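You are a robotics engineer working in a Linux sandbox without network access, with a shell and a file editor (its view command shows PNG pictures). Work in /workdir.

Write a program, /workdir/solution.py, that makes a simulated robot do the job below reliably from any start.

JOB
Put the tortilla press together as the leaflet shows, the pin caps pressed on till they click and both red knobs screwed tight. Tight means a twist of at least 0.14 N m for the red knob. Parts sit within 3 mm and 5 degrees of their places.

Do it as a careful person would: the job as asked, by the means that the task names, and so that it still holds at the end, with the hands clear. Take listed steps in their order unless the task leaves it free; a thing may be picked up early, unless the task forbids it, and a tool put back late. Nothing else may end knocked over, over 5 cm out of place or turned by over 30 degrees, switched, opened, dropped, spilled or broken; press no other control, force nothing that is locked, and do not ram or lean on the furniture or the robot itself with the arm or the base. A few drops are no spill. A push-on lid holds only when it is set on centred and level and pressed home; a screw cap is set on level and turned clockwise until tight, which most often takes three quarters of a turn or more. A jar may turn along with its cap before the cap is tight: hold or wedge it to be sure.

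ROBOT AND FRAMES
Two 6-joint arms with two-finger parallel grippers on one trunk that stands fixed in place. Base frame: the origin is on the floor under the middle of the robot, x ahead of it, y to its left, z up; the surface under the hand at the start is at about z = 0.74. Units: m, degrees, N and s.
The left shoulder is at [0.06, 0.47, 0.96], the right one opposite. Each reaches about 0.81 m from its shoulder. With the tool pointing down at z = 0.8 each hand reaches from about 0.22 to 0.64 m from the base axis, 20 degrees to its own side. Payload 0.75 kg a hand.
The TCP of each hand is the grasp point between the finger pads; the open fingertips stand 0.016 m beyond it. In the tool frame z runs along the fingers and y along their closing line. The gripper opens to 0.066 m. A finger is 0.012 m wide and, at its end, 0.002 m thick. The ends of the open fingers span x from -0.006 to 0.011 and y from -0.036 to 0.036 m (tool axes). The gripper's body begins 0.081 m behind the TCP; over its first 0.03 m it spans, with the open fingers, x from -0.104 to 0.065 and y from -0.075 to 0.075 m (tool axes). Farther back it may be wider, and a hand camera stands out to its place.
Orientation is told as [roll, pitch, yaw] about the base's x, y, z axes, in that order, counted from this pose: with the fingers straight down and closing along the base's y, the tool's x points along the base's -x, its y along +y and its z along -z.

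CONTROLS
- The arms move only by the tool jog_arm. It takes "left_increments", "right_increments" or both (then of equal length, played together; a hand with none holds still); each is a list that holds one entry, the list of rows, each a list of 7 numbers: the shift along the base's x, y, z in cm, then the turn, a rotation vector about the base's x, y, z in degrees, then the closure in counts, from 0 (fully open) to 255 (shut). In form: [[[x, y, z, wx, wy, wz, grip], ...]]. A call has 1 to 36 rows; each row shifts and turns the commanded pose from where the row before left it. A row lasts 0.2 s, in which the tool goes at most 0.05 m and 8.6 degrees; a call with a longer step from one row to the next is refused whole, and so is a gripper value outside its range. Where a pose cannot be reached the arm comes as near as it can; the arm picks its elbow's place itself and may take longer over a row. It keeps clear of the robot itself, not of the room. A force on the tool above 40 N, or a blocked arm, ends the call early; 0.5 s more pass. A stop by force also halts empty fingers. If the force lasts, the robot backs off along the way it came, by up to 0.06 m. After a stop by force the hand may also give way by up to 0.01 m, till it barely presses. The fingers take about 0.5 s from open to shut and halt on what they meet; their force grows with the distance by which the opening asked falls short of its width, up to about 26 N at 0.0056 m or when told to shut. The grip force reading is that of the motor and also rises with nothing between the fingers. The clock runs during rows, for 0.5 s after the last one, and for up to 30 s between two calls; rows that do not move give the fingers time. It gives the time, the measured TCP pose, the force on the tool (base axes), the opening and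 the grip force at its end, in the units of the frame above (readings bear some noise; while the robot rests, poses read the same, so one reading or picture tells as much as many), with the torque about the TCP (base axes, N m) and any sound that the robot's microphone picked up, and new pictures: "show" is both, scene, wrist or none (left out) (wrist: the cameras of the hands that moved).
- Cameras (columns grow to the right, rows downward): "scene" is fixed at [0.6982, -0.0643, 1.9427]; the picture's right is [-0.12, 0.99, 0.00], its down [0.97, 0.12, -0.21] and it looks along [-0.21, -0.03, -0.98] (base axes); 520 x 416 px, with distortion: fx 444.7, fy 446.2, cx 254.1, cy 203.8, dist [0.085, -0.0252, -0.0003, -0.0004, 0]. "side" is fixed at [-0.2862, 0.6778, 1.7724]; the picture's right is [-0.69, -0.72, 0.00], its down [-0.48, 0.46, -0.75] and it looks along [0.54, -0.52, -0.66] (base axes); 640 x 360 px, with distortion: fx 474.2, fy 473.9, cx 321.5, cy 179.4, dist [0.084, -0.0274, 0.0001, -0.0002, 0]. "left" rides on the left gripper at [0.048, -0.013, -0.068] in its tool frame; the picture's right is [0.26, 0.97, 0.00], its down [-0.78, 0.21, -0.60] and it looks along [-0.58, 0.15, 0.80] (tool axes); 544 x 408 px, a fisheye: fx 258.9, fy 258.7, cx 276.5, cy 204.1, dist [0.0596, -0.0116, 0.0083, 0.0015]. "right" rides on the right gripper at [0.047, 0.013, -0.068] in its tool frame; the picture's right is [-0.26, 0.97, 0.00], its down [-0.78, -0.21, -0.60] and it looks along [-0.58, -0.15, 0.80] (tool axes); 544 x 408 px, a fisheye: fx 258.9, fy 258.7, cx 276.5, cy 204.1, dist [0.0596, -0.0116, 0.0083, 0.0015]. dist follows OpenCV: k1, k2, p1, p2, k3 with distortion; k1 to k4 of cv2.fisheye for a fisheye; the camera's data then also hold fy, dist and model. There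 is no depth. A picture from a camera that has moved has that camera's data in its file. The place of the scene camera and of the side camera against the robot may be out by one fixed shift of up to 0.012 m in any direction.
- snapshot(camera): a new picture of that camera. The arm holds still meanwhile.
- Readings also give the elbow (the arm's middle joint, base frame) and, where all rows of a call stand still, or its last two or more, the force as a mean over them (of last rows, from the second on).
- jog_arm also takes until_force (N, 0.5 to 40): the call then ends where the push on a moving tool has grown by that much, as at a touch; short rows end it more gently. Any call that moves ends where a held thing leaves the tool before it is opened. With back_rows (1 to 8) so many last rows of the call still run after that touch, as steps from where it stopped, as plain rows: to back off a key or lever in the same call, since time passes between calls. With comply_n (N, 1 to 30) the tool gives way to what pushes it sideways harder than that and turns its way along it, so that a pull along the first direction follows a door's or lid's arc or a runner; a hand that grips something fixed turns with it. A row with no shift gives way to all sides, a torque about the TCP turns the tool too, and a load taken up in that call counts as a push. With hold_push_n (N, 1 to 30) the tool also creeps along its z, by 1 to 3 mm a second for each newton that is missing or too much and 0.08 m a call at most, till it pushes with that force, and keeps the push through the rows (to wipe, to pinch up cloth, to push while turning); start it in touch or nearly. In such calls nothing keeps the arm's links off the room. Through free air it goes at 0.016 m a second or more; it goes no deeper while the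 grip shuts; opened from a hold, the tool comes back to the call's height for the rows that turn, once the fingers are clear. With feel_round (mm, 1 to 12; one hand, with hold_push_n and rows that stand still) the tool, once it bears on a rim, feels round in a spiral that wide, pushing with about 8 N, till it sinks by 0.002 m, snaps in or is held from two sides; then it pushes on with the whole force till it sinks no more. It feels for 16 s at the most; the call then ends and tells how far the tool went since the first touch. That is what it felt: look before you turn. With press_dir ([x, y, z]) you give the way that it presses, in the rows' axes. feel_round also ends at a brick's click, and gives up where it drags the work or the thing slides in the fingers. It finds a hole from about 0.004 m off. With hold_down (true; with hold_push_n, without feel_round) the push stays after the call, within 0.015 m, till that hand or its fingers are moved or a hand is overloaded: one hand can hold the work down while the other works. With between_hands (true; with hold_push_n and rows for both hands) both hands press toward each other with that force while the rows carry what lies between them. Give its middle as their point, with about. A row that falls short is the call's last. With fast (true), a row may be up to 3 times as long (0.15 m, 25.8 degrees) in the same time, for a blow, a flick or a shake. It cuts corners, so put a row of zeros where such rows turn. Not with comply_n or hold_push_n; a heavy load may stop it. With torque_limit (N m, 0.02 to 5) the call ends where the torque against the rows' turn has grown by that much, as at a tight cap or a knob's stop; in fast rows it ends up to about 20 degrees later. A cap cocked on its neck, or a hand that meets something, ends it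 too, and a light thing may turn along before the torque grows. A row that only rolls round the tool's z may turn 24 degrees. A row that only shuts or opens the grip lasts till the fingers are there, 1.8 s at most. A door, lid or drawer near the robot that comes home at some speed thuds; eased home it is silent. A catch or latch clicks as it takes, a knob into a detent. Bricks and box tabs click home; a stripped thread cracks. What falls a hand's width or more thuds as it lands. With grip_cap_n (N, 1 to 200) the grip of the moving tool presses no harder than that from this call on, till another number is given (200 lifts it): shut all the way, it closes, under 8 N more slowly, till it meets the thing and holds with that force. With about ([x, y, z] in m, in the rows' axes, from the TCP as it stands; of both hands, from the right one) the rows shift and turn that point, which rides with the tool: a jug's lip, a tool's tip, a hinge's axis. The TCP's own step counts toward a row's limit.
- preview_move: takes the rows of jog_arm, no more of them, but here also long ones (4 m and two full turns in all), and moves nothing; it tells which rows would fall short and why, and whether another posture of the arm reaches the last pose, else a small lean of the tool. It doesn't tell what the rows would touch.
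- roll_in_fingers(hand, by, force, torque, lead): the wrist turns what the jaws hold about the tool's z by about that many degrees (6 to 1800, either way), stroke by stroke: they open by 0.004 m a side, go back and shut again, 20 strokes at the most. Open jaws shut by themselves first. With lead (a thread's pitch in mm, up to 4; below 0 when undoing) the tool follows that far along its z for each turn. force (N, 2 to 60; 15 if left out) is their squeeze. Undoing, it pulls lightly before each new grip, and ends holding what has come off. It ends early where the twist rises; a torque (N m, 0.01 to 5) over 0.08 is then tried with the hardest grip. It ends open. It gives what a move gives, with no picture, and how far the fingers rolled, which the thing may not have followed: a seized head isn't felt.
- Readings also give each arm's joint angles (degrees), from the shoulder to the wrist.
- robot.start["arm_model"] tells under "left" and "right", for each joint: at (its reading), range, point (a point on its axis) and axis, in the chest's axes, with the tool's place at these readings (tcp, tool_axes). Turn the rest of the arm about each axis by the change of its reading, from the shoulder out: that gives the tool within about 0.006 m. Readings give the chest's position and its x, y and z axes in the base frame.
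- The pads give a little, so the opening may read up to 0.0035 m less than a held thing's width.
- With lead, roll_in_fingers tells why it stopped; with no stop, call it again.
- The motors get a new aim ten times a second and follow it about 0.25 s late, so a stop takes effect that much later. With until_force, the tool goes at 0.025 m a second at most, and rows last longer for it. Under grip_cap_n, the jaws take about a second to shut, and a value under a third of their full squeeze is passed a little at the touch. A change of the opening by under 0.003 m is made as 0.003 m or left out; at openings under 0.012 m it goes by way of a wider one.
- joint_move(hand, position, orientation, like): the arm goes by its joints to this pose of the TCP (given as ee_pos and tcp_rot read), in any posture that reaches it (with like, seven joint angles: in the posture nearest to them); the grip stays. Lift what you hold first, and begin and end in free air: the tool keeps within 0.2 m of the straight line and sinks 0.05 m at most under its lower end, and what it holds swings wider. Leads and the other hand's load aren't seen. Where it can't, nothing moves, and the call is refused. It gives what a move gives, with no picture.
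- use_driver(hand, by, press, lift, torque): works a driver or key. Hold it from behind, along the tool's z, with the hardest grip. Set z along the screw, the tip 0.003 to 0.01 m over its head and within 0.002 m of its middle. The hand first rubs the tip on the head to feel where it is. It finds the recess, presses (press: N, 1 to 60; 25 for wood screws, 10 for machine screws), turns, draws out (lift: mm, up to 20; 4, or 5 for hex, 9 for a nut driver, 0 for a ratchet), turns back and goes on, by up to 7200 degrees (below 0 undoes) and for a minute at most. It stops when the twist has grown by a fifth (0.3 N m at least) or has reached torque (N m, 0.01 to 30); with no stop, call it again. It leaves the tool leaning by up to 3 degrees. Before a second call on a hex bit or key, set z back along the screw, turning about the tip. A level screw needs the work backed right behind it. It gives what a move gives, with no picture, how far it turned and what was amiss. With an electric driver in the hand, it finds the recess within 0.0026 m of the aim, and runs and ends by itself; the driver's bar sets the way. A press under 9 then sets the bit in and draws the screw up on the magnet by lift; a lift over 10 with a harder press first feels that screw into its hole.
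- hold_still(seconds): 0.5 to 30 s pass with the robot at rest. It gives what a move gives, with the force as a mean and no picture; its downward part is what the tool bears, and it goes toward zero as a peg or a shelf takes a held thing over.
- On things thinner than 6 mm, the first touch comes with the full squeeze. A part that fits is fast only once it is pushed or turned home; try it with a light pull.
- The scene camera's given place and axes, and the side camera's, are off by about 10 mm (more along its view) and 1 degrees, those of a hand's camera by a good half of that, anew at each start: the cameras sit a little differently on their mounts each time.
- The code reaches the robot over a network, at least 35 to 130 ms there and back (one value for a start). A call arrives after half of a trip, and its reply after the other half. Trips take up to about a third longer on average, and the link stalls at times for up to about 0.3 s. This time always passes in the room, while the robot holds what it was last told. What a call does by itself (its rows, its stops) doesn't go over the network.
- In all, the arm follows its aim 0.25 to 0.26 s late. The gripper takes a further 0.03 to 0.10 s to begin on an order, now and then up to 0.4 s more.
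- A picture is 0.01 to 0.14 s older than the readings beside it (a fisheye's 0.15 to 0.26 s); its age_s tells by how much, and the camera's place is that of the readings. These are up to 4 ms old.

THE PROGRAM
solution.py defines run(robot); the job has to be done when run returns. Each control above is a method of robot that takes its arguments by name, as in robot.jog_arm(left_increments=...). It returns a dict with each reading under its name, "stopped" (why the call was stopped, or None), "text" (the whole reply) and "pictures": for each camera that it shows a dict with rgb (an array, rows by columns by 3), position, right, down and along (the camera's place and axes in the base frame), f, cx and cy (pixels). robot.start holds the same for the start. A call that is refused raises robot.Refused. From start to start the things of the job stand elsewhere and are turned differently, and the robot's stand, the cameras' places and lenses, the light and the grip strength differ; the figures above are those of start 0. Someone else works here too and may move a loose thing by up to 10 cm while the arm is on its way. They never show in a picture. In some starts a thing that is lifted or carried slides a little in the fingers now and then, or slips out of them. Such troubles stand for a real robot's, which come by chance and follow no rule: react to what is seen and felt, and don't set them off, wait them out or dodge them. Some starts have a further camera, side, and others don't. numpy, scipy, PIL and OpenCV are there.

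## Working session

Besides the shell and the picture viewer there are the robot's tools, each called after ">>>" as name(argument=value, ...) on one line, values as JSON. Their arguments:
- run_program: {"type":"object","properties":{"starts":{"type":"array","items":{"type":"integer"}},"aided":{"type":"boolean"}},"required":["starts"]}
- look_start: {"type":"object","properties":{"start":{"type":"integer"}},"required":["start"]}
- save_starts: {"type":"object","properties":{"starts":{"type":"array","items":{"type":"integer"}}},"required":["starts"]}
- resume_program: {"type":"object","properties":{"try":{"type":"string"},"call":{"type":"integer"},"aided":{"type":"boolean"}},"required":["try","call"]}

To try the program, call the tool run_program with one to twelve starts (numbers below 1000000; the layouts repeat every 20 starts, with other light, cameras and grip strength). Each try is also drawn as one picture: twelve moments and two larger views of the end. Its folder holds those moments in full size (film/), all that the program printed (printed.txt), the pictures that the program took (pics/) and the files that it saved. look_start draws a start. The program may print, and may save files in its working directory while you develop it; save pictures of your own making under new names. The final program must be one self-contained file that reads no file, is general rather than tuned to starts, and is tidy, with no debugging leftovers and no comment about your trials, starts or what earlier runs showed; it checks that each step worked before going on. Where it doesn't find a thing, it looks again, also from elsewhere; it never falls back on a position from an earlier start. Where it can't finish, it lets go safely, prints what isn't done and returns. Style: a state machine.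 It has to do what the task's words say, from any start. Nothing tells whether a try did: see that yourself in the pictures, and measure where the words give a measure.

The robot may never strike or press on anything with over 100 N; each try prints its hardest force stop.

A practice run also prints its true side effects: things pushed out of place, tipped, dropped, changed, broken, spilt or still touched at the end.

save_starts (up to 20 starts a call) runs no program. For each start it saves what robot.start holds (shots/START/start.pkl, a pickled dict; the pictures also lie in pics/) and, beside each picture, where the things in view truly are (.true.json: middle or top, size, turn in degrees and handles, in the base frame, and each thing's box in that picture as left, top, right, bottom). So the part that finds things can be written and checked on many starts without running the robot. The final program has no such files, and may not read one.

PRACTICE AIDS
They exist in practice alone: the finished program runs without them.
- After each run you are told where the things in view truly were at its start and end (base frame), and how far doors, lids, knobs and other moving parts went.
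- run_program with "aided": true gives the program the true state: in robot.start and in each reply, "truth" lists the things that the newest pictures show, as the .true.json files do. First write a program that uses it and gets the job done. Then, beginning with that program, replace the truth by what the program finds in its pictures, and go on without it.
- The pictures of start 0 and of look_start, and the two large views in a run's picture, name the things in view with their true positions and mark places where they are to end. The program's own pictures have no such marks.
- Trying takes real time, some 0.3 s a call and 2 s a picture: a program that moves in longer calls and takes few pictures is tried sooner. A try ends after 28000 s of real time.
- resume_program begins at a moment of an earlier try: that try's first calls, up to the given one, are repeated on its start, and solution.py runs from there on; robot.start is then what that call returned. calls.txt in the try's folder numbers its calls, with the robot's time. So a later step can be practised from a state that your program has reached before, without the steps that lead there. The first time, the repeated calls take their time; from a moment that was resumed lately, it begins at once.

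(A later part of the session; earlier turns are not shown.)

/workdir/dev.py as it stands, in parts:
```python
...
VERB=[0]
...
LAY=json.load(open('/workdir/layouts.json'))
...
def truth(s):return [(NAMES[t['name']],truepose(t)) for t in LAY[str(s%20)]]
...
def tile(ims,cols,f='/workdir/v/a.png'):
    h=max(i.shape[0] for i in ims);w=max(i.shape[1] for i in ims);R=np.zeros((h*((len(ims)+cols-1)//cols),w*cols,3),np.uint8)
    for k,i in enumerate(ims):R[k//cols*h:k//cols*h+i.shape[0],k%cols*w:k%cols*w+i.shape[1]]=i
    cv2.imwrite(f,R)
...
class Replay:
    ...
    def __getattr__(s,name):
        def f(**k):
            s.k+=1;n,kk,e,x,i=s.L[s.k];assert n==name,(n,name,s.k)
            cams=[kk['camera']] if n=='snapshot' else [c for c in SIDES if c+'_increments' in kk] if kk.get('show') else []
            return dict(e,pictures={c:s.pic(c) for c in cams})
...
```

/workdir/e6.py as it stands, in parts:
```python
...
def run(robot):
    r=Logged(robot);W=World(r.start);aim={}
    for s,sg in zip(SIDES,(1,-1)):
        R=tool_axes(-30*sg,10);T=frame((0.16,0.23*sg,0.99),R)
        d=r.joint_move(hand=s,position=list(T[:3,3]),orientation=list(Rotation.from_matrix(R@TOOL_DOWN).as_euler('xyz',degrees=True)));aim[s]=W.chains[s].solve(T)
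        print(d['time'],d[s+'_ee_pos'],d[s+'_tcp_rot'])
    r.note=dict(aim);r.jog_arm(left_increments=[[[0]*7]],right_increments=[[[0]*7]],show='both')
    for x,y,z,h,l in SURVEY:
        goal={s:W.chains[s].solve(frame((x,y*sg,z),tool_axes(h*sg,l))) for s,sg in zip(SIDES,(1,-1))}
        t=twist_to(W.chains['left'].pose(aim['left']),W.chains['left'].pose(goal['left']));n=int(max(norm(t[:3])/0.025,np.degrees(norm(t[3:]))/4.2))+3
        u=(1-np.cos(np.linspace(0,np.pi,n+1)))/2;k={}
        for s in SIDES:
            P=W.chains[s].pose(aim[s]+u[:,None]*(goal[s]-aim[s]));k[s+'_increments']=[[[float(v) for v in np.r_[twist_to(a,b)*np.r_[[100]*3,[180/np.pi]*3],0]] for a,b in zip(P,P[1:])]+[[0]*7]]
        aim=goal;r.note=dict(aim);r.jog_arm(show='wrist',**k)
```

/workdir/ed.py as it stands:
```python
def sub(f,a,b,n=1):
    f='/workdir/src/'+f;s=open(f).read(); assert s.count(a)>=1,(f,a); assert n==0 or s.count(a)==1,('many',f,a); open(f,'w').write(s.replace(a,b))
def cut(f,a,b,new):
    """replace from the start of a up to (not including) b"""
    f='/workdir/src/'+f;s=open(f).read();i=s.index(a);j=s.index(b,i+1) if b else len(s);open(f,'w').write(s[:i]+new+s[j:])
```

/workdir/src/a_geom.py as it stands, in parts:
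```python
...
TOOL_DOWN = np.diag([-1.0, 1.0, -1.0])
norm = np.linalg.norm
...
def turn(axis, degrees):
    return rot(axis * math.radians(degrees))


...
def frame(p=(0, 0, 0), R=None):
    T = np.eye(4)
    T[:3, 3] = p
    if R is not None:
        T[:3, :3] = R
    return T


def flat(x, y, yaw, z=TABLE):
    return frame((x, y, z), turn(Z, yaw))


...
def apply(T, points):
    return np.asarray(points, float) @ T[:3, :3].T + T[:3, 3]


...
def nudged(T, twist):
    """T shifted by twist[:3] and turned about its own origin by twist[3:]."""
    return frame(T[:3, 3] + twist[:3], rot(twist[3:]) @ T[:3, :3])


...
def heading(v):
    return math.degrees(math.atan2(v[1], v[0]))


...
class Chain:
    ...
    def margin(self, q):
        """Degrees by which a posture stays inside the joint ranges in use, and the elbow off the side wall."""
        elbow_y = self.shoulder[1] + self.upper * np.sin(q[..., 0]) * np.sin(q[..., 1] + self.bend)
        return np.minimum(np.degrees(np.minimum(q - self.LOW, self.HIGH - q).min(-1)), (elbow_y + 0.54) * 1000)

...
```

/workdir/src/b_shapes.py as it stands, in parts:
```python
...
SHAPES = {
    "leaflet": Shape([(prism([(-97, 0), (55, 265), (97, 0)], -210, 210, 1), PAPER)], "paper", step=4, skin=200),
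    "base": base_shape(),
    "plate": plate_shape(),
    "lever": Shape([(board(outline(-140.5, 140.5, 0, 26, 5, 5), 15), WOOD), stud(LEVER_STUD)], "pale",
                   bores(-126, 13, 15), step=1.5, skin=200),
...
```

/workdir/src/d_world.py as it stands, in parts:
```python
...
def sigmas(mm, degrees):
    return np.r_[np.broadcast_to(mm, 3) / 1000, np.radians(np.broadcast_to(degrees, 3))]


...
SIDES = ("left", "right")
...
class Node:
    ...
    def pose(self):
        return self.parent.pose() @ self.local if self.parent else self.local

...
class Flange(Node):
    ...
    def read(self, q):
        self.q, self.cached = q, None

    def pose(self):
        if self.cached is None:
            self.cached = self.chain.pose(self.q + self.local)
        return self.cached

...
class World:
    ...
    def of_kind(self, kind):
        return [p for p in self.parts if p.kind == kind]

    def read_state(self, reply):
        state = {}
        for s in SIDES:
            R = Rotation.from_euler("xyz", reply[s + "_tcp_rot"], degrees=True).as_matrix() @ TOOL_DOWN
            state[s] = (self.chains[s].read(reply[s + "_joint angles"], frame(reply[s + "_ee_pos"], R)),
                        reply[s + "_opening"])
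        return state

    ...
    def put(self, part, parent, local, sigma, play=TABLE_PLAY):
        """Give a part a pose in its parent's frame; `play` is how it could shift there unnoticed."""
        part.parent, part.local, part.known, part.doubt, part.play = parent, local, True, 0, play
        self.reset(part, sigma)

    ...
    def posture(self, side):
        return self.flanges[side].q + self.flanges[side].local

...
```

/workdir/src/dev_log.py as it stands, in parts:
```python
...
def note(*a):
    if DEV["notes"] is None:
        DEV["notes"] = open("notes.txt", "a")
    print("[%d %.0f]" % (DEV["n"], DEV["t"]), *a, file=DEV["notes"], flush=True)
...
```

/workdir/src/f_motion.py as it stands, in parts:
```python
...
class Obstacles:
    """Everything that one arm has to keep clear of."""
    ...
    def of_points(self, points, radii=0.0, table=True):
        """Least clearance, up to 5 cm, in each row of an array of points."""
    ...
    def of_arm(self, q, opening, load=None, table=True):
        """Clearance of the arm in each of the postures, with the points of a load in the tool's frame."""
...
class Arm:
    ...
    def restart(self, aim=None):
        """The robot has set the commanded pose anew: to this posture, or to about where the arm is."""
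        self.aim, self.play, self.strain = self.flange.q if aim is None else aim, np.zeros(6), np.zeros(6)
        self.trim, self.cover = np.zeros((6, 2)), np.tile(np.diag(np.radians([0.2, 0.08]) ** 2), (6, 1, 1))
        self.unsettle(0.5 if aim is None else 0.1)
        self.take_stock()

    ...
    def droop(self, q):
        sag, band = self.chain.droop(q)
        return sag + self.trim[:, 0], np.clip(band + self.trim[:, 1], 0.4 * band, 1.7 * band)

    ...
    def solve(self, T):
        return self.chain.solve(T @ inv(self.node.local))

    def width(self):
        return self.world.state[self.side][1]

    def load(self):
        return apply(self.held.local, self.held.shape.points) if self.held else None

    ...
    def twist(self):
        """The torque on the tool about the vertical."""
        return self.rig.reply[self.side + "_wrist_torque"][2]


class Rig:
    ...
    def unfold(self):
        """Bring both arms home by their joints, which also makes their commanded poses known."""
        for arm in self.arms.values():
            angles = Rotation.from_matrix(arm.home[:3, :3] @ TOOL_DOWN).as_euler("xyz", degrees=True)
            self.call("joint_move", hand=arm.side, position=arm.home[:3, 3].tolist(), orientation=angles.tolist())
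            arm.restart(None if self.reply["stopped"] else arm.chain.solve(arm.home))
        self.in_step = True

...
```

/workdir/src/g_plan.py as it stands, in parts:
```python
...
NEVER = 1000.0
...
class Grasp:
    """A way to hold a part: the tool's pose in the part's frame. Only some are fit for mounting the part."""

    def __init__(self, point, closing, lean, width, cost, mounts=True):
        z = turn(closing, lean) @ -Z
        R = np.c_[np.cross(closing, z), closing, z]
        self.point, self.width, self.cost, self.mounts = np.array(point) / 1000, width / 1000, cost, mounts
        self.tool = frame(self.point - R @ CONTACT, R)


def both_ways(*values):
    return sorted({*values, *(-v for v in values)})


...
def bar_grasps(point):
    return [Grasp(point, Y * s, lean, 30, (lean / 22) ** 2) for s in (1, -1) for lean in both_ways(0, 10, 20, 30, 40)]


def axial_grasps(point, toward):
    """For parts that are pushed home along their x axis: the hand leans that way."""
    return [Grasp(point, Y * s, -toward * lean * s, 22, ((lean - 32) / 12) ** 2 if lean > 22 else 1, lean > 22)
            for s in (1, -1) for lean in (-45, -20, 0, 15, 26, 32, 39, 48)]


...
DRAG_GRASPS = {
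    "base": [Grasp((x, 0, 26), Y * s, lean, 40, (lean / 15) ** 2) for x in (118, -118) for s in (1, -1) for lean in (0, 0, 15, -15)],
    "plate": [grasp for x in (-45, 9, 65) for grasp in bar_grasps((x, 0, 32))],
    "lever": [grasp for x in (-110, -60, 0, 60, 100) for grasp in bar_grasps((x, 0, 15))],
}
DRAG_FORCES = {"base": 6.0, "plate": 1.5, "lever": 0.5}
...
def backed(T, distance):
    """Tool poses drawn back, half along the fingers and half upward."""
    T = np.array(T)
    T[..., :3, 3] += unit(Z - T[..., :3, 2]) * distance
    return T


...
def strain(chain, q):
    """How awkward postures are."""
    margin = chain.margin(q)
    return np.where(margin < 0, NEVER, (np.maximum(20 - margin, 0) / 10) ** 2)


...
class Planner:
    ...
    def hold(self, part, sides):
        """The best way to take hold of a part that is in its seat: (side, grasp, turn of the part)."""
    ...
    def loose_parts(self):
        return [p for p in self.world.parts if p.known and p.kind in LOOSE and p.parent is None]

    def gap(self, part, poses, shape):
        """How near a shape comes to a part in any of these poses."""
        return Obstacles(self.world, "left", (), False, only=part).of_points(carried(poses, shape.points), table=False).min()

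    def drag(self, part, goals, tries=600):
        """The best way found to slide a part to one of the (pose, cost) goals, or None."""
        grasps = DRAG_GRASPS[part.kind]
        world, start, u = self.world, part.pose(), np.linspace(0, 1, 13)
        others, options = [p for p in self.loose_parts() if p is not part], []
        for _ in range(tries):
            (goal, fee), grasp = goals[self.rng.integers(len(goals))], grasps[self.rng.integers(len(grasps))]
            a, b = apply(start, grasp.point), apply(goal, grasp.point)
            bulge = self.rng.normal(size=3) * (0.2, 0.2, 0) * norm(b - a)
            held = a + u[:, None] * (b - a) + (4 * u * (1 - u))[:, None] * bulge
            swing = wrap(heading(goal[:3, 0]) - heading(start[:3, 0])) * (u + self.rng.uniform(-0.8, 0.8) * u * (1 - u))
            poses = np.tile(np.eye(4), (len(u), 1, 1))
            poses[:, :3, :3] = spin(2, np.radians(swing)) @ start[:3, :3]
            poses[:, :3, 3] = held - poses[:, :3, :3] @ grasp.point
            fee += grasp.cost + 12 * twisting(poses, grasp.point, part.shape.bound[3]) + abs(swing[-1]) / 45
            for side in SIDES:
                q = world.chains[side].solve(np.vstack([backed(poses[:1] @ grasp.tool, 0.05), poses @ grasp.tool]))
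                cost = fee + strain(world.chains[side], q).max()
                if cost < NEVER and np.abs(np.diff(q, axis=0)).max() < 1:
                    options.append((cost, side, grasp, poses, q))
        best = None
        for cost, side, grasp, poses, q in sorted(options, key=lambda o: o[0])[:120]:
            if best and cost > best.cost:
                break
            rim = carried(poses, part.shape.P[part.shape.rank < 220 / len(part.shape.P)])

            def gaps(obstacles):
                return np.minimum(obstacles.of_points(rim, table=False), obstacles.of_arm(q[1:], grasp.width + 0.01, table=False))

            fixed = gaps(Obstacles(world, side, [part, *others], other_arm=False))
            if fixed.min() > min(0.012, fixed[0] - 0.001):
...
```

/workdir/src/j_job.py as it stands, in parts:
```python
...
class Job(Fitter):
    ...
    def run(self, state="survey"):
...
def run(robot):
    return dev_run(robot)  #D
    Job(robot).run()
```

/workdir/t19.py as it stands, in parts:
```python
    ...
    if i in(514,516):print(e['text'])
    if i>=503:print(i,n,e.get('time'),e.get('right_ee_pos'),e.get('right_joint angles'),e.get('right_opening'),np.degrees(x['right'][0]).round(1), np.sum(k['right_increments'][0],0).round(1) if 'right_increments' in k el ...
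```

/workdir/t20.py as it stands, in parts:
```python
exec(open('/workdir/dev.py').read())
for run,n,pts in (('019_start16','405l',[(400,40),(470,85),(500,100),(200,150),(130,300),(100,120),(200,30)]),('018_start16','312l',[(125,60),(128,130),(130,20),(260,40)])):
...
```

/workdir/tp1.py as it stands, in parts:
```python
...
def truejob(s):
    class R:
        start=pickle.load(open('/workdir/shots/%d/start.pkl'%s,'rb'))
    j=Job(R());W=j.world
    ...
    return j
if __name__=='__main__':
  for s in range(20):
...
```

```bash
cd /workdir && cat > dry.py <<'EOF'
"""dry.py starts... : state machine against a kinematic mock with perfect sight"""
exec(open('/workdir/dev.py').read())
def dev_checkpoint(job,state):
    job.trace.append(state[:5] if state!='take_stock' else '')
    if VERB[0]:print('==',state,'%.0f'%job.rig.robot.t)
def dev_trouble():
    print('   TROUBLE',J.seat and J.seat.name,traceback.format_exc().strip().split("\n")[-1], [f.name for f in traceback.extract_tb(sys.exc_info()[2])])
class Mock:
    class Refused(Exception):pass
    def __init__(s,n):
        s.start=pickle.load(open('/workdir/shots/%d/start.pkl'%n,'rb'));s.t=0;s.r=dict(s.start);s.aim={};s.q={};s.w={k:0.066 for k in SIDES};s.rolled=0;s.pics=0;s.hold={k:0.02 for k in SIDES}
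    def out(s,**k):
        for side,q in s.q.items():
            c=J.world.chains[side];T=c.pose(q);a=np.degrees(q*c.signs)
            s.r[side+'_joint angles']=[a[0],a[1],0,*a[2:]];s.r[side+'_ee_pos']=T[:3,3];s.r[side+'_tcp_rot']=Rotation.from_matrix(T[:3,:3]@TOOL_DOWN).as_euler('xyz',degrees=True)
            s.r[side+'_opening']=s.w[side];s.r[side+'_wrist_torque']=[0,0,0.05+min(0.4,max(0,s.rolled-2160)*0.04)]
        return dict(s.r,time=s.t,stopped=None,**k)
    def joint_move(s,hand,position,orientation):
        T=frame(position,Rotation.from_euler('xyz',orientation,degrees=True).as_matrix()@TOOL_DOWN);s.aim[hand]=T;c=J.world.chains[hand];q=c.solve(T);s.q[hand]=q+c.droop(q)[0];s.t+=3;return s.out()
    def jog_arm(s,**k):
        heard=None
        for side in SIDES:
            c=J.world.chains[side];arm=J.arms[side]
            for r in k.get(side+'_increments',[[]])[0]:
                assert norm(r[:3])<5 and norm(r[3:6])<8.6,r
                s.aim[side]=nudged(s.aim[side],np.r_[np.array(r[:3])/100,np.radians(r[3:6])]);q=c.solve(s.aim[side]);sag,band=c.droop(q)
                old=s.q[side];q=q-arm.strain+sag;s.q[side]=np.clip(old,q-band,q+band)
                s.w[side]=max(0.066*(1-r[6]/255),s.hold[side] if r[6]==255 else 0)
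                if r[6]==255 and J.seat and J.seat.kind=='knob' and J.seat.part and not arm.held:s.rolled+=math.degrees(s.q[side][5]-old[5])
                if np.abs(arm.strain).max()>0.03 and len(k)>1 and 'right_increments' in k and 'left_increments' in k:heard='snap'
        s.t+=0.7+0.2*max(len(v[0]) for a,v in k.items() if a.endswith('ments'));return s.out(heard=heard)
class Dry(Job):
    def survey(s):
        W=s.world;s.rig.unfold()
        if s.base.known:return 'take_stock'
        for k,T in truth(s.n):
            if k=='leaflet':continue
            p=next(p for p in W.of_kind(k) if not p.known);W.put(p,None,T,sigmas(1,1))
        W.put(W.parts[0],None,flat(0.8,-0.07,0),sigmas(1,1));s.rig.robot.t+=40
        return 'take_stock'
    def look(s,*c):
        s.rig.robot.t+=1.2;s.rig.robot.pics+=len(c);return {p for p in s.world.parts if p.known}
    def reach_for(s,arm,part,grasp,*a,**k):
        s.rig.robot.hold[arm.side]=grasp.width-0.002;s.rig.robot.rolled=0;return super().reach_for(arm,part,grasp,*a,**k)
    def take(s):
        s.trace.append('(%s %s%s)'%(s.move.part.kind,s.move.side[0],'' if s.move.mounts else '*'));return super().take()
    def drag(s):
        s.trace.append('(DRAG %s %s)'%(s.move.part.kind,s.move.side[0]));return super().drag()
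if __name__=='__main__':
  args=sys.argv[1:]
  if 'v' in args:VERB[0]=1;args.remove('v')
  for n in map(int,args):
    t=time.time();R=Mock(n%20);J=Dry(R);J.n=n%20;J.trace=[];J.world.rng=J.planner.rng=np.random.default_rng(n//20)
    try:J.run()
    except Exception:traceback.print_exc()
    print(n,'sim %.0f pics %d cpu %.0f'%(R.t,R.pics,time.time()-t),' '.join(x for x in J.trace if x[:1]=='(' or x in('regri','searc','recov','check','surve')),flush=True)
EOF
export OMP_NUM_THREADS=1; time python3 dry.py 16 2>&1 | tail -30
```

```text
The press is put together.
16 sim 1769 pics 342 cpu 10 surve (tall l*) (tall l*) (DRAG base r) (short r) (short r) (tall l) (tall l*) (tall r) (plate r) (pin l) (cap r) (lever l) (pin l) (cap r) (knob l) (knob r) check
real	0m10.548s
user	0m10.360s
sys	0m0.116s
```

```bash
cd /workdir && export OMP_NUM_THREADS=1; (python3 dry.py 0 1 2 3 4 5 6 7 8 9 > /tmp/d1.txt 2>&1 &) ; python3 dry.py 10 11 12 13 14 15 17 18 19 > /tmp/d2.txt 2>&1; sleep 15; cat /tmp/d1.txt /tmp/d2.txt | grep -v "^The press\|^Setback" | cut -c1-330
```

```text
   TROUBLE short upright Trouble: there is no way to bring the base within reach of both hands ['run', 'place_base']
   TROUBLE short upright Trouble: there is no way to bring the base within reach of both hands ['run', 'place_base']
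   TROUBLE short upright Trouble: there is no way to bring the base within reach of both hands ['run', 'place_base']
   TROUBLE short upright Trouble: there is no way to bring the base within reach of both hands ['run', 'place_base']
   TROUBLE short upright Trouble: there is no way to bring the base within reach of both hands ['run', 'place_base']
   TROUBLE short upright Trouble: there is no way to bring the base within reach of both hands ['run', 'place_base']
   TROUBLE short upright Trouble: there is no way to bring the base within reach of both hands ['run', 'place_base']
   TROUBLE short upright Trouble: there is no way to bring the base within reach of both hands ['run', 'place_base']
   TROUBLE short upright Trouble: there is no way to bring the base within reach of both hands ['run', 'place_base']
Not done: short upright, short upright, tall upright, tall upright, plate, plate's pin, plate's cap, lever, lever's pin, lever's cap, plate's knob, lever's knob.
0 sim 58 pics 10 cpu 2 surve recov recov recov recov recov recov recov recov recov
1 sim 1841 pics 348 cpu 10 surve (DRAG base r) (short r) (short r*) (short r) (tall l) (tall l*) (tall r) (plate r) (pin l) (cap r) (lever l*) (lever l) (pin l) (cap r) (knob l*) (knob l) (knob r) check
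2 sim 1790 pics 342 cpu 9 surve (knob l*) (knob r*) (DRAG base r) (short r) (short r) (tall l*) (tall l) (tall r) (plate r) (pin l) (cap r) (lever l) (pin l) (cap r) (knob l) (knob l) check
   TROUBLE lever Trouble: no hand can get the lever ['run', 'plan', 'start_moving']
   TROUBLE lever Trouble: no hand can get the lever ['run', 'plan', 'start_moving']
   TROUBLE lever Trouble: no hand can get the lever ['run', 'plan', 'start_moving']
   TROUBLE lever Trouble: no hand can get the lever ['run', 'plan', 'start_moving']
   TROUBLE lever Trouble: no hand can get the lever ['run', 'plan', 'start_moving']
   TROUBLE lever Trouble: no hand can get the lever ['run', 'plan', 'start_moving']
   TROUBLE lever Trouble: no hand can get the lever ['run', 'plan', 'start_moving']
   TROUBLE lever Trouble: no hand can get the lever ['run', 'plan', 'start_moving']
Not done: lever, lever's pin, lever's cap, plate's knob, lever's knob.
3 sim 820 pics 216 cpu 11 surve (short r*) (tall l*) (tall l*) (DRAG base r) (short r) (short r) (tall l) (tall l*) (tall r) (plate r) (pin l) (cap r) recov recov recov recov recov surve recov recov recov
   TROUBLE lever Trouble: no hand can get the lever ['run', 'plan', 'start_moving']
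   TROUBLE lever Trouble: no hand can get the lever ['run', 'plan', 'start_moving']
   TROUBLE lever Trouble: no hand can get the lever ['run', 'plan', 'start_moving']
   TROUBLE lever Trouble: no hand can get the lever ['run', 'plan', 'start_moving']
   TROUBLE lever Trouble: no hand can get the lever ['run', 'plan', 'start_moving']
   TROUBLE lever Trouble: no hand can get the lever ['run', 'plan', 'start_moving']
   TROUBLE lever Trouble: no hand can get the lever ['run', 'plan', 'start_moving']
   TROUBLE lever Trouble: no hand can get the lever ['run', 'plan', 'start_moving']
Not done: lever, lever's pin, lever's cap, plate's knob, lever's knob.
4 sim 757 pics 212 cpu 10 surve (knob l*) (knob l*) (DRAG base r) (short r) (short r) (tall l) (tall l*) (tall r) (plate r) (pin l) (cap r) recov recov recov recov recov surve recov recov recov
   TROUBLE plate's pin Trouble: no clear way for the left hand ['run', 'take_stock', 'park', 'park', 'travel']
   TROUBLE lever Trouble: no hand can get the lever ['run', 'plan', 'start_moving']
   TROUBLE lever Trouble: no hand can get the lever ['run', 'plan', 'start_moving']
   TROUBLE lever Trouble: no hand can get the lever ['run', 'plan', 'start_moving']
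   TROUBLE lever Trouble: no hand can get the lever ['run', 'plan', 'start_moving']
   TROUBLE lever Trouble: no hand can get the lever ['run', 'plan', 'start_moving']
   TROUBLE lever Trouble: no hand can get the lever ['run', 'plan', 'start_moving']
   TROUBLE lever Trouble: no hand can get the lever ['run', 'plan', 'start_moving']
   TROUBLE lever Trouble: no hand can get the lever ['run', 'plan', 'start_moving']
Not done: lever, lever's pin, lever's cap, plate's knob, lever's knob.
5 sim 681 pics 198 cpu 8 surve (DRAG base r) (short r) (short r) (tall r) (tall l*) (tall l) (plate r) (pin l) recov (cap r) recov recov recov recov recov surve recov recov recov
   TROUBLE lever Trouble: no hand can get the lever ['run', 'plan', 'start_moving']
   TROUBLE lever Trouble: no hand can get the lever ['run', 'plan', 'start_moving']
   TROUBLE lever Trouble: no hand can get the lever ['run', 'plan', 'start_moving']
   TROUBLE lever Trouble: no hand can get the lever ['run', 'plan', 'start_moving']
   TROUBLE lever Trouble: no hand can get the lever ['run', 'plan', 'start_moving']
   TROUBLE lever Trouble: no hand can get the lever ['run', 'plan', 'start_moving']
   TROUBLE lever Trouble: no hand can get the lever ['run', 'plan', 'start_moving']
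   TROUBLE lever Trouble: no hand can get the lever ['run', 'plan', 'start_moving']
Not done: lever, lever's pin, lever's cap, plate's knob, lever's knob.
6 sim 717 pics 197 cpu 9 surve (DRAG base r) (short r) (short r) (tall l*) (tall l) (tall r) (plate r) (pin l) (cap r) recov recov recov recov recov surve recov recov recov
7 sim 1696 pics 306 cpu 8 surve (tall l*) (DRAG base r) (short r) (short r) (tall l) (tall l*) (tall r) (plate r) (pin l) (cap r) (lever l) (pin l) (cap r) (knob l) (knob r) check
   TROUBLE lever Trouble: no hand can get the lever ['run', 'plan', 'start_moving']
   TROUBLE lever Trouble: no hand can get the lever ['run', 'plan', 'start_moving']
   TROUBLE lever Trouble: no hand can get the lever ['run', 'plan', 'start_moving']
   TROUBLE lever Trouble: no hand can get the lever ['run', 'plan', 'start_moving']
   TROUBLE lever Trouble: no hand can get the lever ['run', 'plan', 'start_moving']
   TROUBLE lever Trouble: no hand can get the lever ['run', 'plan', 'start_moving']
   TROUBLE lever Trouble: no hand can get the lever ['run', 'plan', 'start_moving']
   TROUBLE lever Trouble: no hand can get the lever ['run', 'plan', 'start_moving']
Not done: lever, lever's pin, lever's cap, plate's knob, lever's knob.
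8 sim 775 pics 212 cpu 10 surve (short l*) (tall l*) (DRAG base r) (short l) (short r) (tall l) (tall l*) (tall r) (plate r) (pin l) (cap r) recov recov recov recov recov surve recov recov recov
   TROUBLE lever Trouble: no hand can get the lever ['run', 'plan', 'start_moving']
   TROUBLE lever Trouble: no hand can get the lever ['run', 'plan', 'start_moving']
   TROUBLE lever Trouble: no hand can get the lever ['run', 'plan', 'start_moving']
   TROUBLE lever Trouble: no hand can get the lever ['run', 'plan', 'start_moving']
   TROUBLE lever Trouble: no hand can get the lever ['run', 'plan', 'start_moving']
   TROUBLE lever Trouble: no hand can get the lever ['run', 'plan', 'start_moving']
   TROUBLE lever Trouble: no hand can get the lever ['run', 'plan', 'start_moving']
   TROUBLE lever Trouble: no hand can get the lever ['run', 'plan', 'start_moving']
Not done: lever, lever's pin, lever's cap, plate's knob, lever's knob.
9 sim 814 pics 218 cpu 11 surve (short r*) (tall l*) (tall l*) (DRAG base r) (short r) (short r) (tall l) (tall l*) (tall r) (plate r) (pin l) (cap r) recov recov recov recov recov surve recov recov recov
   TROUBLE lever Trouble: no hand can get the lever ['run', 'plan', 'start_moving']
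   TROUBLE lever Trouble: no hand can get the lever ['run', 'plan', 'start_moving']
   TROUBLE lever Trouble: no hand can get the lever ['run', 'plan', 'start_moving']
   TROUBLE lever Trouble: no hand can get the lever ['run', 'plan', 'start_moving']
   TROUBLE lever Trouble: no hand can get the lever ['run', 'plan', 'start_moving']
   TROUBLE lever Trouble: no hand can get the lever ['run', 'plan', 'start_moving']
   TROUBLE lever Trouble: no hand can get the lever ['run', 'plan', 'start_moving']
   TROUBLE lever Trouble: no hand can get the lever ['run', 'plan', 'start_moving']
Not done: lever, lever's pin, lever's cap, plate's knob, lever's knob.
10 sim 779 pics 212 cpu 11 surve (short r*) (tall l*) (DRAG base r) (short r) (short r) (tall l) (tall l*) (tall r) (plate r) (pin l) (cap r) recov recov recov recov recov surve recov recov recov
11 sim 1712 pics 336 cpu 8 surve (tall l*) (DRAG base r) (short r) (short r) (tall l) (tall l*) (tall r) (plate r) (pin l) (cap r) (lever l) (pin l) (cap r) (knob l) (knob r) check
12 sim 1744 pics 336 cpu 9 surve (DRAG base r) (short r) (short r) (tall l) (tall l*) (tall r) (plate r) (pin l) (cap r) (lever l) (pin l) (cap r) (knob l) (knob r*) (knob r) check
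13 sim 1817 pics 348 cpu 10 surve (knob l*) (tall l*) (DRAG base r) (short r) (short r*) (short r) (tall l) (tall l*) (tall r) (plate r) (pin l) (cap r) (lever l) (pin l) (cap r) (knob l) (knob r) check
   TROUBLE lever Trouble: no hand can get the lever ['run', 'plan', 'start_moving']
   TROUBLE lever Trouble: no hand can get the lever ['run', 'plan', 'start_moving']
   TROUBLE lever Trouble: no hand can get the lever ['run', 'plan', 'start_moving']
   TROUBLE lever Trouble: no hand can get the lever ['run', 'plan', 'start_moving']
   TROUBLE lever Trouble: no hand can get the lever ['run', 'plan', 'start_moving']
   TROUBLE lever Trouble: no hand can get the lever ['run', 'plan', 'start_moving']
   TROUBLE lever Trouble: no hand can get the lever ['run', 'plan', 'start_moving']
   TROUBLE lever Trouble: no hand can get the lever ['run', 'plan', 'start_moving']
Not done: lever, lever's pin, lever's cap, plate's knob, lever's knob.
14 sim 686 pics 198 cpu 8 surve (DRAG base r) (short r) (short r) (tall l) (tall l*) (tall r) (plate r) (pin l) (cap r) recov recov recov recov recov surve recov recov recov
15 sim 1765 pics 336 cpu 7 surve (DRAG base r) (short r) (short r*) (short r) (tall l) (tall l*) (tall r) (plate r) (pin l) (cap r) (lever l) (pin l) (cap r) (knob l) (knob r) check
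   TROUBLE lever Trouble: no hand can get the lever ['run', 'plan', 'start_moving']
   TROUBLE lever Trouble: no hand can get the lever ['run', 'plan', 'start_moving']
   TROUBLE lever Trouble: no hand can get the lever ['run', 'plan', 'start_moving']
   TROUBLE lever Trouble: no hand can get the lever ['run', 'plan', 'start_moving']
   TROUBLE lever Trouble: no hand can get the lever ['run', 'plan', 'start_moving']
   TROUBLE lever Trouble: no hand can get the lever ['run', 'plan', 'start_moving']
   TROUBLE lever Trouble: no hand can get the lever ['run', 'plan', 'start_moving']
   TROUBLE lever Trouble: no hand can get the lever ['run', 'plan', 'start_moving']
Not done: lever, lever's pin, lever's cap, plate's knob, lever's knob.
17 sim 755 pics 210 cpu 9 surve (tall l*) (DRAG base l) (short r) (short r) (tall l) (tall l*) (tall r) (plate r*) (plate r) (pin l) (cap r) recov recov recov recov recov surve recov recov recov
18 sim 1720 pics 332 cpu 9 surve (knob l*) (DRAG base r) (short r) (short r) (tall r) (tall l) (plate r) (pin l) (cap r) (DRAG lever l) (lever l) (pin l) (cap r) (knob l) (knob l) check
19 sim 1714 pics 336 cpu 8 surve (DRAG base l) (short r) (short l*) (short l) (tall l) (tall l*) (tall r) (plate r) (pin l) (cap r) (lever l) (pin l) (cap r) (knob l) (knob r) check
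```

```bash
cd /workdir && cat > lay.py <<'EOF'
exec(open('/workdir/dev.py').read())
ims=[]
for s in map(int,sys.argv[1:]):
    im=np.full((330,500,3),255,np.uint8)
    px=lambda p:(int(250-p[1]*380),int(380-p[0]*400))
    for k,T in truth(s):
        if k=='leaflet':T=T
        for pc in SHAPES[k].pieces:
            cv2.polylines(im,[cv2.convexHull(np.array([px(p) for p in apply(T,pc)]))],True,{'lever':(0,0,255),'base':(0,100,0),'plate':(200,0,0)}.get(k,(0,0,0)))
    cv2.rectangle(im,px((0.25,0.09)),px((0.51,-0.09)),(200,200,200));cv2.putText(im,str(s),(5,20),0,0.6,(0,0,0))
    for y in(0.47,-0.47):cv2.circle(im,px((0.06,y)),int(0.6*390),(220,220,220))
    ims.append(im)
    T=dict(truth(s))['lever'];print(s,T[:2,3],round(heading(T[:3,0])),end=' | ')
tile(ims,3)
EOF
python3 lay.py 0 3 4 5 6 8 9 10 14 17 18 1
```

```text
0 [0.68 0.31] -115 | 3 [0.63 0.14] -91 | 4 [0.66 0.3 ] -90 | 5 [0.62 0.24] -99 | 6 [0.65 0.36] 92 | 8 [0.66 0.23] 91 | 9 [0.65 0.26] -98 | 10 [0.63 0.18] -94 | 14 [0.71 0.32] -130 | 17 [0.64 0.12] 91 | 18 [0.69 0.22] -160 | 1 [0.62 0.23] -90 | 
```

View /workdir/v/a.png

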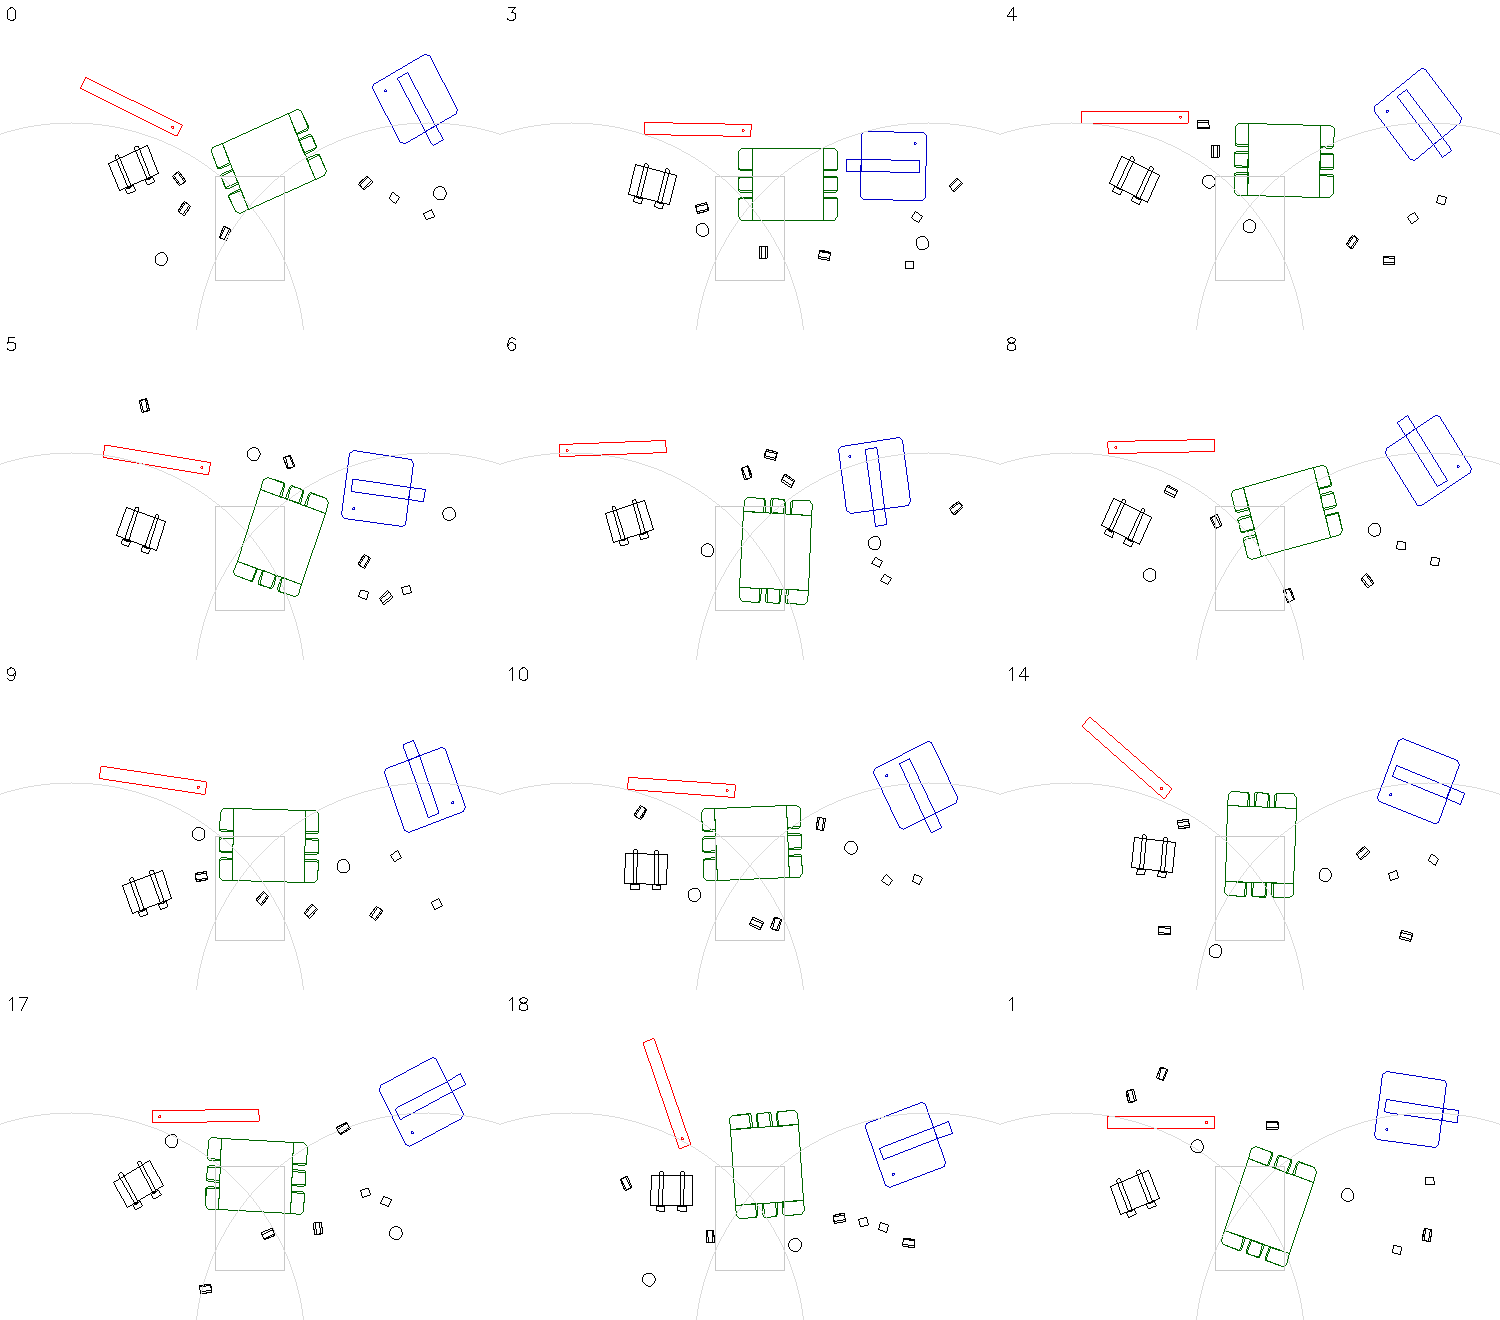

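```bash
cd /workdir && export OMP_NUM_THREADS=1; python3 - <<'EOF'
from ed import *
sub('g_plan.py','''    def __init__(self, point, closing, lean, width, cost, mounts=True):
        z = turn(closing, lean) @ -Z
        R = np.c_[np.cross(closing, z), closing, z]
''','''    def __init__(self, point, closing, lean, width, cost, mounts=True, tilt=0):
        z = turn(closing, lean) @ -Z
        R = turn(X, tilt) @ np.c_[np.cross(closing, z), closing, z]
''')
sub('g_plan.py','''    "base": [Grasp((x, 0, 26), Y * s, lean, 40, (lean / 15) ** 2) for x in (118, -118) for s in (1, -1) for lean in (0, 0, 15, -15)],
    "plate": [grasp for x in (-45, 9, 65) for grasp in bar_grasps((x, 0, 32))],
    "lever": [grasp for x in (-110, -60, 0, 60, 100) for grasp in bar_grasps((x, 0, 15))],
''','''    "base": [Grasp((x, 0, 26), Y * s, lean, 40, (lean / 15) ** 2) for x in (118, -118) for s in (1, -1) for lean in both_ways(0, 15, 25)],
    "plate": drag_grasps((-45, 9, 65), 34),
    "lever": drag_grasps((-110, -60, 0, 60, 100), 17),
''')
sub('g_plan.py','''def axial_grasps(''','''def drag_grasps(places, height):
    """Along a bar that stays on the table; the hand may also tilt across it, to reach farther."""
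    return [Grasp((x, 0, height), Y * s, lean, 31 + abs(tilt) / 7, (lean / 25) ** 2 + abs(tilt) / 4, False, tilt)
            for x in places for s in (1, -1) for lean in both_ways(0, 20, 40) for tilt in both_ways(0, 10, 20)]


def axial_grasps(''')
sub('g_plan.py','''        grasps = DRAG_GRASPS[part.kind]
        world, start, u = self.world, part.pose(), np.linspace(0, 1, 13)
        others, options = [p for p in self.loose_parts() if p is not part], []
        for _ in range(tries):
            (goal, fee), grasp = goals[self.rng.integers(len(goals))], grasps[self.rng.integers(len(grasps))]
''','''        world, start, u = self.world, part.pose(), np.linspace(0, 1, 13)
        others, options = [p for p in self.loose_parts() if p is not part], []
        holds = [(side, grasp) for side, chain in world.chains.items() for grasp in DRAG_GRASPS[part.kind]
                 if chain.margin(chain.solve(np.array([start @ grasp.tool, backed(start @ grasp.tool, 0.055)]))).min() > 0]
        for _ in range(tries * bool(holds)):
            (goal, fee), (side, grasp) = goals[self.rng.integers(len(goals))], holds[self.rng.integers(len(holds))]
''')
sub('g_plan.py','''            for side in SIDES:
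                q = world.chains[side].solve(np.vstack([backed(poses[:1] @ grasp.tool, 0.05), poses @ grasp.tool]))
                cost = fee + strain(world.chains[side], q).max()
                if cost < NEVER and np.abs(np.diff(q, axis=0)).max() < 1:
                    options.append((cost, side, grasp, poses, q))
''','''            q = world.chains[side].solve(np.vstack([backed(poses[:1] @ grasp.tool, 0.05), poses @ grasp.tool]))
            cost = fee + strain(world.chains[side], q).max()
            if cost < NEVER and np.abs(np.diff(q, axis=0)).max() < 1:
                options.append((cost, side, grasp, poses, q))
''')
sub('g_plan.py','''        best = None
        for cost, side''','''        best = None
        note("drag options", part.kind, len(goals), len(holds), len(options))  #D
        for cost, side''')
EOF
python3 dry.py v 0 | head -8; for s in 3 4 5; do python3 dry.py v $s | grep "drag\|TROUB\|sim " | head -8; done
```

```text
== survey 0
== take_stock 46
== place_base 47
base at [ 0.55 -0.05] 113.0
drag options base 12 4 155
Setback: there is no way to bring the base within reach of both hands.
   TROUBLE short upright Trouble: there is no way to bring the base within reach of both hands ['run', 'place_base']
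== recover 47
drag options base 12 15 146
drag 21.4 base right [-0.12  0.    0.03] [ 0.39 -0.01] ['tall', 'short']
drag options base 12 15 160
drag 20.5 base right [0.12 0.   0.03] [0.39 0.01] ['tall', 'tall', 'knob']
drag options base 12 15 143
drag 13.0 base right [0.12 0.   0.03] [0.38 0.  ] ['tall']
drag options base 12 15 147
drag 11.9 base right [0.12 0.   0.03] [ 0.38 -0.01] []
drag options base 12 8 124
drag 14.8 base right [0.12 0.   0.03] [0.39 0.  ] ['knob', 'knob']
drag options base 12 8 129
drag 12.2 base right [0.12 0.   0.03] [0.38 0.  ] ['knob']
drag options base 12 8 131
drag 9.9 base right [0.12 0.   0.03] [0.39 0.02] []
== drag 113
drag options lever 25 54 758
drag options base 12 20 286
drag 9.5 base right [-0.12  0.    0.03] [ 0.39 -0.02] []
== drag 47
   TROUBLE plate's pin Trouble: no clear way for the left hand ['run', 'take_stock', 'park', 'park', 'travel']
drag options lever 25 65 869
drag 15.7 lever left [-0.11  0.    0.02] [0.61 0.31] []
== drag 665
   TROUBLE lever's knob Trouble: no hand can get the knob ['run', 'plan', 'start_moving']
```

```bash
cd /workdir && export OMP_NUM_THREADS=1; python3 - <<'EOF'
exec(open('/workdir/dev.py').read())
for s in range(20):
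    print(s,[(T[:2,3],round(heading(T[:3,0]))) for k,T in truth(s) if k=='leaflet'],end=' ')
print([t for t in LAY['0'] if t['name']=='leaflet'])
EOF
grep -h "candidate leaflet" runs/01[34]*/notes.txt | head; grep -h "final" runs/021*/notes.txt | cut -c1-100
```

```text
0 [] 1 [] 2 [] 3 [] 4 [] 5 [] 6 [] 7 [] 8 [] 9 [] 10 [] 11 [] 12 [] 13 [] 14 [] 15 [] 16 [(array([ 0.77, -0.08]), -1)] 17 [] 18 [] 19 [] []
[3 4] candidate leaflet [ 0.765 -0.072  0.74 ] 0.0658 0.79 0.75
[15 29] candidate leaflet [ 0.767 -0.079  0.74 ] 0.1925 0.67 2.64
[3 4] candidate leaflet [ 0.827 -0.093  0.74 ] 0.0531 0.87 0.53
[15 28] candidate leaflet [ 0.817 -0.082  0.74 ] 0.1999 0.75 2.40
[593 954] final [('leaflet', [0.7741, -0.0782, 0.7401]), ('base', [0.3654, 0.0212, 0.74]), ('plate',
```

```bash
cd /workdir && export OMP_NUM_THREADS=1; sed -i "s/W.put(W.parts\[0\],None,flat(0.8,-0.07,0)/W.put(W.parts[0],None,flat(max(0.77,apply(s.base.pose(),s.base.shape.P)[:,0].max()+0.13),-0.07,0)/" dry.py; (python3 dry.py 0 1 2 3 4 5 6 7 8 9 > /tmp/d1.txt 2>&1 &) ; python3 dry.py 10 11 12 13 14 15 17 18 19 > /tmp/d2.txt 2>&1; sleep 15; cat /tmp/d1.txt /tmp/d2.txt | grep -v "^The press\|^Setback" | uniq -c | cut -c5-330
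```

```text
  9    TROUBLE short upright Trouble: there is no way to bring the base within reach of both hands ['run', 'place_base']
  1 Not done: short upright, short upright, tall upright, tall upright, plate, plate's pin, plate's cap, lever, lever's pin, lever's cap, plate's knob, lever's knob.
  1 0 sim 58 pics 10 cpu 2 surve recov recov recov recov recov recov recov recov recov
  1 1 sim 1755 pics 340 cpu 9 surve (DRAG base r) (short r) (short r) (tall l) (tall l*) (tall r) (plate r) (pin l) (cap r) (lever l*) (lever l) (pin l) (cap r) (knob l*) (knob l) (knob r) check
  1 2 sim 1791 pics 342 cpu 9 surve (knob l*) (knob r*) (DRAG base r) (short r) (short r) (tall l*) (tall l) (tall r) (plate r) (pin l) (cap r) (lever l) (pin l) (cap r) (knob l) (knob l) check
  1 3 sim 1866 pics 352 cpu 12 surve (short r*) (knob l*) (tall l*) (DRAG base r) (short r) (short r) (tall l) (tall l*) (tall r) (plate r) (pin l) (cap r) (DRAG lever l) (lever l) (pin l) (cap r) (knob l) (knob r) check
  1 4 sim 1845 pics 352 cpu 10 surve (knob l*) (knob l*) (DRAG base r) (short r) (short r) (tall l) (tall l*) (tall r) (plate r) (pin l) (cap r) (DRAG lever l) (lever l) (pin l*) (pin l) (cap r) (knob l) (knob l) check
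  1    TROUBLE plate's pin Trouble: no clear way for the left hand ['run', 'take_stock', 'park', 'park', 'travel']
  9    TROUBLE lever's knob Trouble: no hand can get the knob ['run', 'plan', 'start_moving']
  1 Not done: lever's knob.
  1 5 sim 1474 pics 326 cpu 10 surve (DRAG base r) (short r) (short r) (tall r) (tall l*) (tall l) (plate r) (pin l) recov (cap r) (DRAG lever l) (lever l) (pin l*) (pin l) (cap r) (knob r*) (knob l) recov recov recov recov recov recov recov recov recov
  1 6 sim 1807 pics 337 cpu 9 surve (DRAG base r) (short r) (short r) (tall l*) (tall l) (tall r) (plate r) (pin l) (cap r) (DRAG lever l) (lever l) (pin l) (cap r*) (cap r) (knob l) (knob r) check
  1 7 sim 1817 pics 348 cpu 10 surve (short r*) (knob l*) (tall l*) (DRAG base r) (short r) (short r) (tall l) (tall l*) (tall r) (plate r) (pin l) (cap r) (lever l) (pin l) (cap r) (knob l) (knob r) check
  1 8 sim 1857 pics 352 cpu 9 surve (short l*) (tall l*) (DRAG base r) (short l) (short r) (tall l) (tall l*) (tall r) (plate r) (pin l) (cap r) (DRAG lever l) (lever l) (pin l*) (pin l) (cap r) (knob l) (knob r) check
  1 9 sim 1770 pics 344 cpu 10 surve (short r*) (tall l*) (tall l*) (DRAG base r) (short r) (short r) (tall l) (tall l) (plate r) (pin l) (cap r) (DRAG lever l) (lever l) (pin l) (cap r) (knob l) (knob r) check
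  1 10 sim 1825 pics 346 cpu 10 surve (short r*) (tall l*) (DRAG base r) (short r) (short r) (tall l) (tall l*) (tall r) (plate r) (pin l) (cap r) (DRAG lever l) (lever l) (pin l) (cap r) (knob l) (knob r) check
  1 11 sim 1757 pics 336 cpu 9 surve (tall l*) (DRAG base r) (short r) (short r) (tall l) (tall l*) (tall r) (plate r) (pin l) (cap r) (lever l) (pin l) (cap r) (knob l) (knob r) check
  1 12 sim 1751 pics 336 cpu 9 surve (DRAG base r) (short r) (short r) (tall l) (tall l*) (tall r) (plate r) (pin l) (cap r) (lever l) (pin l) (cap r) (knob l) (knob r*) (knob r) check
  1 13 sim 1807 pics 348 cpu 9 surve (knob l*) (tall l*) (DRAG base r) (short r) (short r*) (short r) (tall l) (tall l*) (tall r) (plate r) (pin l) (cap r) (lever l) (pin l) (cap r) (knob l) (knob r) check
  1 14 sim 1745 pics 332 cpu 8 surve (DRAG base r) (short r) (short r) (tall l) (tall l*) (tall r) (plate r) (pin l) (cap r) (DRAG lever l) (lever l) (pin l) (cap r) (knob l) (knob r) check
  1    TROUBLE plate's pin Trouble: no clear way for the left hand ['run', 'take_stock', 'park', 'park', 'travel']
  1    TROUBLE plate's knob Trouble: there is no room to turn the plate's knob ['run', 'fit', 'fit_knob', 'screw', 'stroke']
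  1 15 sim 1814 pics 331 cpu 8 surve (DRAG base r) (short r) (short r) (tall l) (tall l*) (tall r) (plate r) (pin l) recov (cap r) (lever l) (pin l) (cap r) (knob l) recov regri (knob r) check
  1 17 sim 1787 pics 345 cpu 9 surve (tall l*) (DRAG base r) (short r) (short r) (tall l) (tall l*) (tall r) (plate r*) (plate r) (pin l) (cap r) (DRAG lever l) (lever l) (pin l) (cap r) (knob l) (knob r) check
  1 18 sim 1778 pics 334 cpu 7 surve (knob l*) (DRAG base r) (short r) (short r) (tall r) (tall l) (plate r) (pin l) (cap r) (DRAG lever l) (lever l) (pin l) (cap r) (knob l) (knob l) check
  1 19 sim 1693 pics 330 cpu 8 surve (DRAG base l) (short r) (short l) (tall l) (tall l*) (tall r) (plate r) (pin l) (cap r) (lever l) (pin l) (cap r) (knob l) (knob r) check
```

```bash
cd /workdir && export OMP_NUM_THREADS=1; cat > t21.py <<'EOF'
exec(open('/workdir/dry.py').read().split("if __name__")[0])
def dev_trouble():
    tb=sys.exc_info()[2];print('TROUBLE',sys.exc_info()[1]);
    global FR;FR=[]
    while tb:FR.append(tb.tb_frame);tb=tb.tb_next
    if KEY in str(sys.exc_info()[1]):raise KeyboardInterrupt
def go(n,key):
    global J,KEY;KEY=key
    R=Mock(n%20);J=Dry(R);J.n=n%20;J.trace=[];J.world.rng=J.planner.rng=np.random.default_rng(n//20)
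    try:J.run()
    except KeyboardInterrupt:pass
def who(arm,q,op,load=None,**k):
    W=J.world;o={p.kind+str(i):round(Obstacles(W,arm.side,other_arm=False,only=p).of_arm(q,op,load,False).min()*1000,1) for i,p in enumerate(W.parts) if p.known and p is not arm.held}
    o['all']=round(Obstacles(W,arm.side).of_arm(q,op,load).min()*1000,1);return {k:float(v) for k,v in o.items() if v<30}
if __name__=='__main__':
    go(5,'no clear');a=J.arms['left'];print(a.pose(),np.degrees(a.posture()),a.width(),a.opening,who(a,a.posture()[None],0.066),who(a,a.posture()[None],a.width()));print(J.arms['right'].pose()[:3,3],who(a,a.solve(a.home)[None],.066))
    go(15,'no room');L=FR[-1].f_locals;print(L['q']*57.3,L['clear']*1,who(L['arm'],L['postures'][::6],0.043))
    go(0,'no way');VERB[0]=1;L=FR[-1].f_locals;b=J.base
    print(Obstacles(J.world,'left',[b],other_arm=False).of_points(apply(b.pose(),b.shape.P)[None],table=False),[(p.kind,round(J.planner.gap(p,b.pose()[None],b.shape),3)) for p in J.world.parts if p is not b])
EOF
python3 t21.py
```

```text
Setback: no clear way for the left hand.
TROUBLE no clear way for the left hand
[[ 0.   -1.   -0.    0.28]
 [-0.78 -0.   -0.63  0.06]
 [ 0.63  0.   -0.78  0.86]
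 [ 0.    0.    0.    1.  ]] [-53.29  18.04 117.43 -63.74  24.8  -88.43] 0.03804705882352941 0.066 {'all': -9.1} {'all': -9.1}
[0.19 0.05 0.96] {}
Setback: no clear way for the left hand.
TROUBLE no clear way for the left hand
Setback: there is no room to turn the plate's knob.
TROUBLE there is no room to turn the plate's knob
[-48.3   54.29  47.45  -0.    78.27  11.7 ] [1 1 1 1 0 0 1 1 1 1 1 1 1 1 0 0 0 0 0 0 0 1 1 0 0 0 0 0 0 1 1 1 1 1 0 0 0 0 0 0 0 0 1 1 1 1 1 1 1 1 0 0 0 0 0 0 0 1 1 0 0 0 0] {'plate2': 13.4, 'lever3': 2.9, 'tall5': 5.5, 'pin9': 6.9, 'knob12': 5.4, 'all': 2.9}
Setback: there is no way to bring the base within reach of both hands.
TROUBLE there is no way to bring the base within reach of both hands
[0.03] [('leaflet', np.float64(0.03)), ('plate', np.float64(0.05)), ('lever', np.float64(0.05)), ('rest', np.float64(0.05)), ('tall', np.float64(0.05)), ('tall', np.float64(0.05)), ('short', np.float64(0.046)), ('short', np.float64(0.05)), ('pin', np.float64(0.05)), ('pin', np.float64(0.05)), ('knob', np.float64(0.05)), ('knob', np.float64(0.05)), ('cap', np.float64(0.05)), ('cap', np.float64(0.05))]
```

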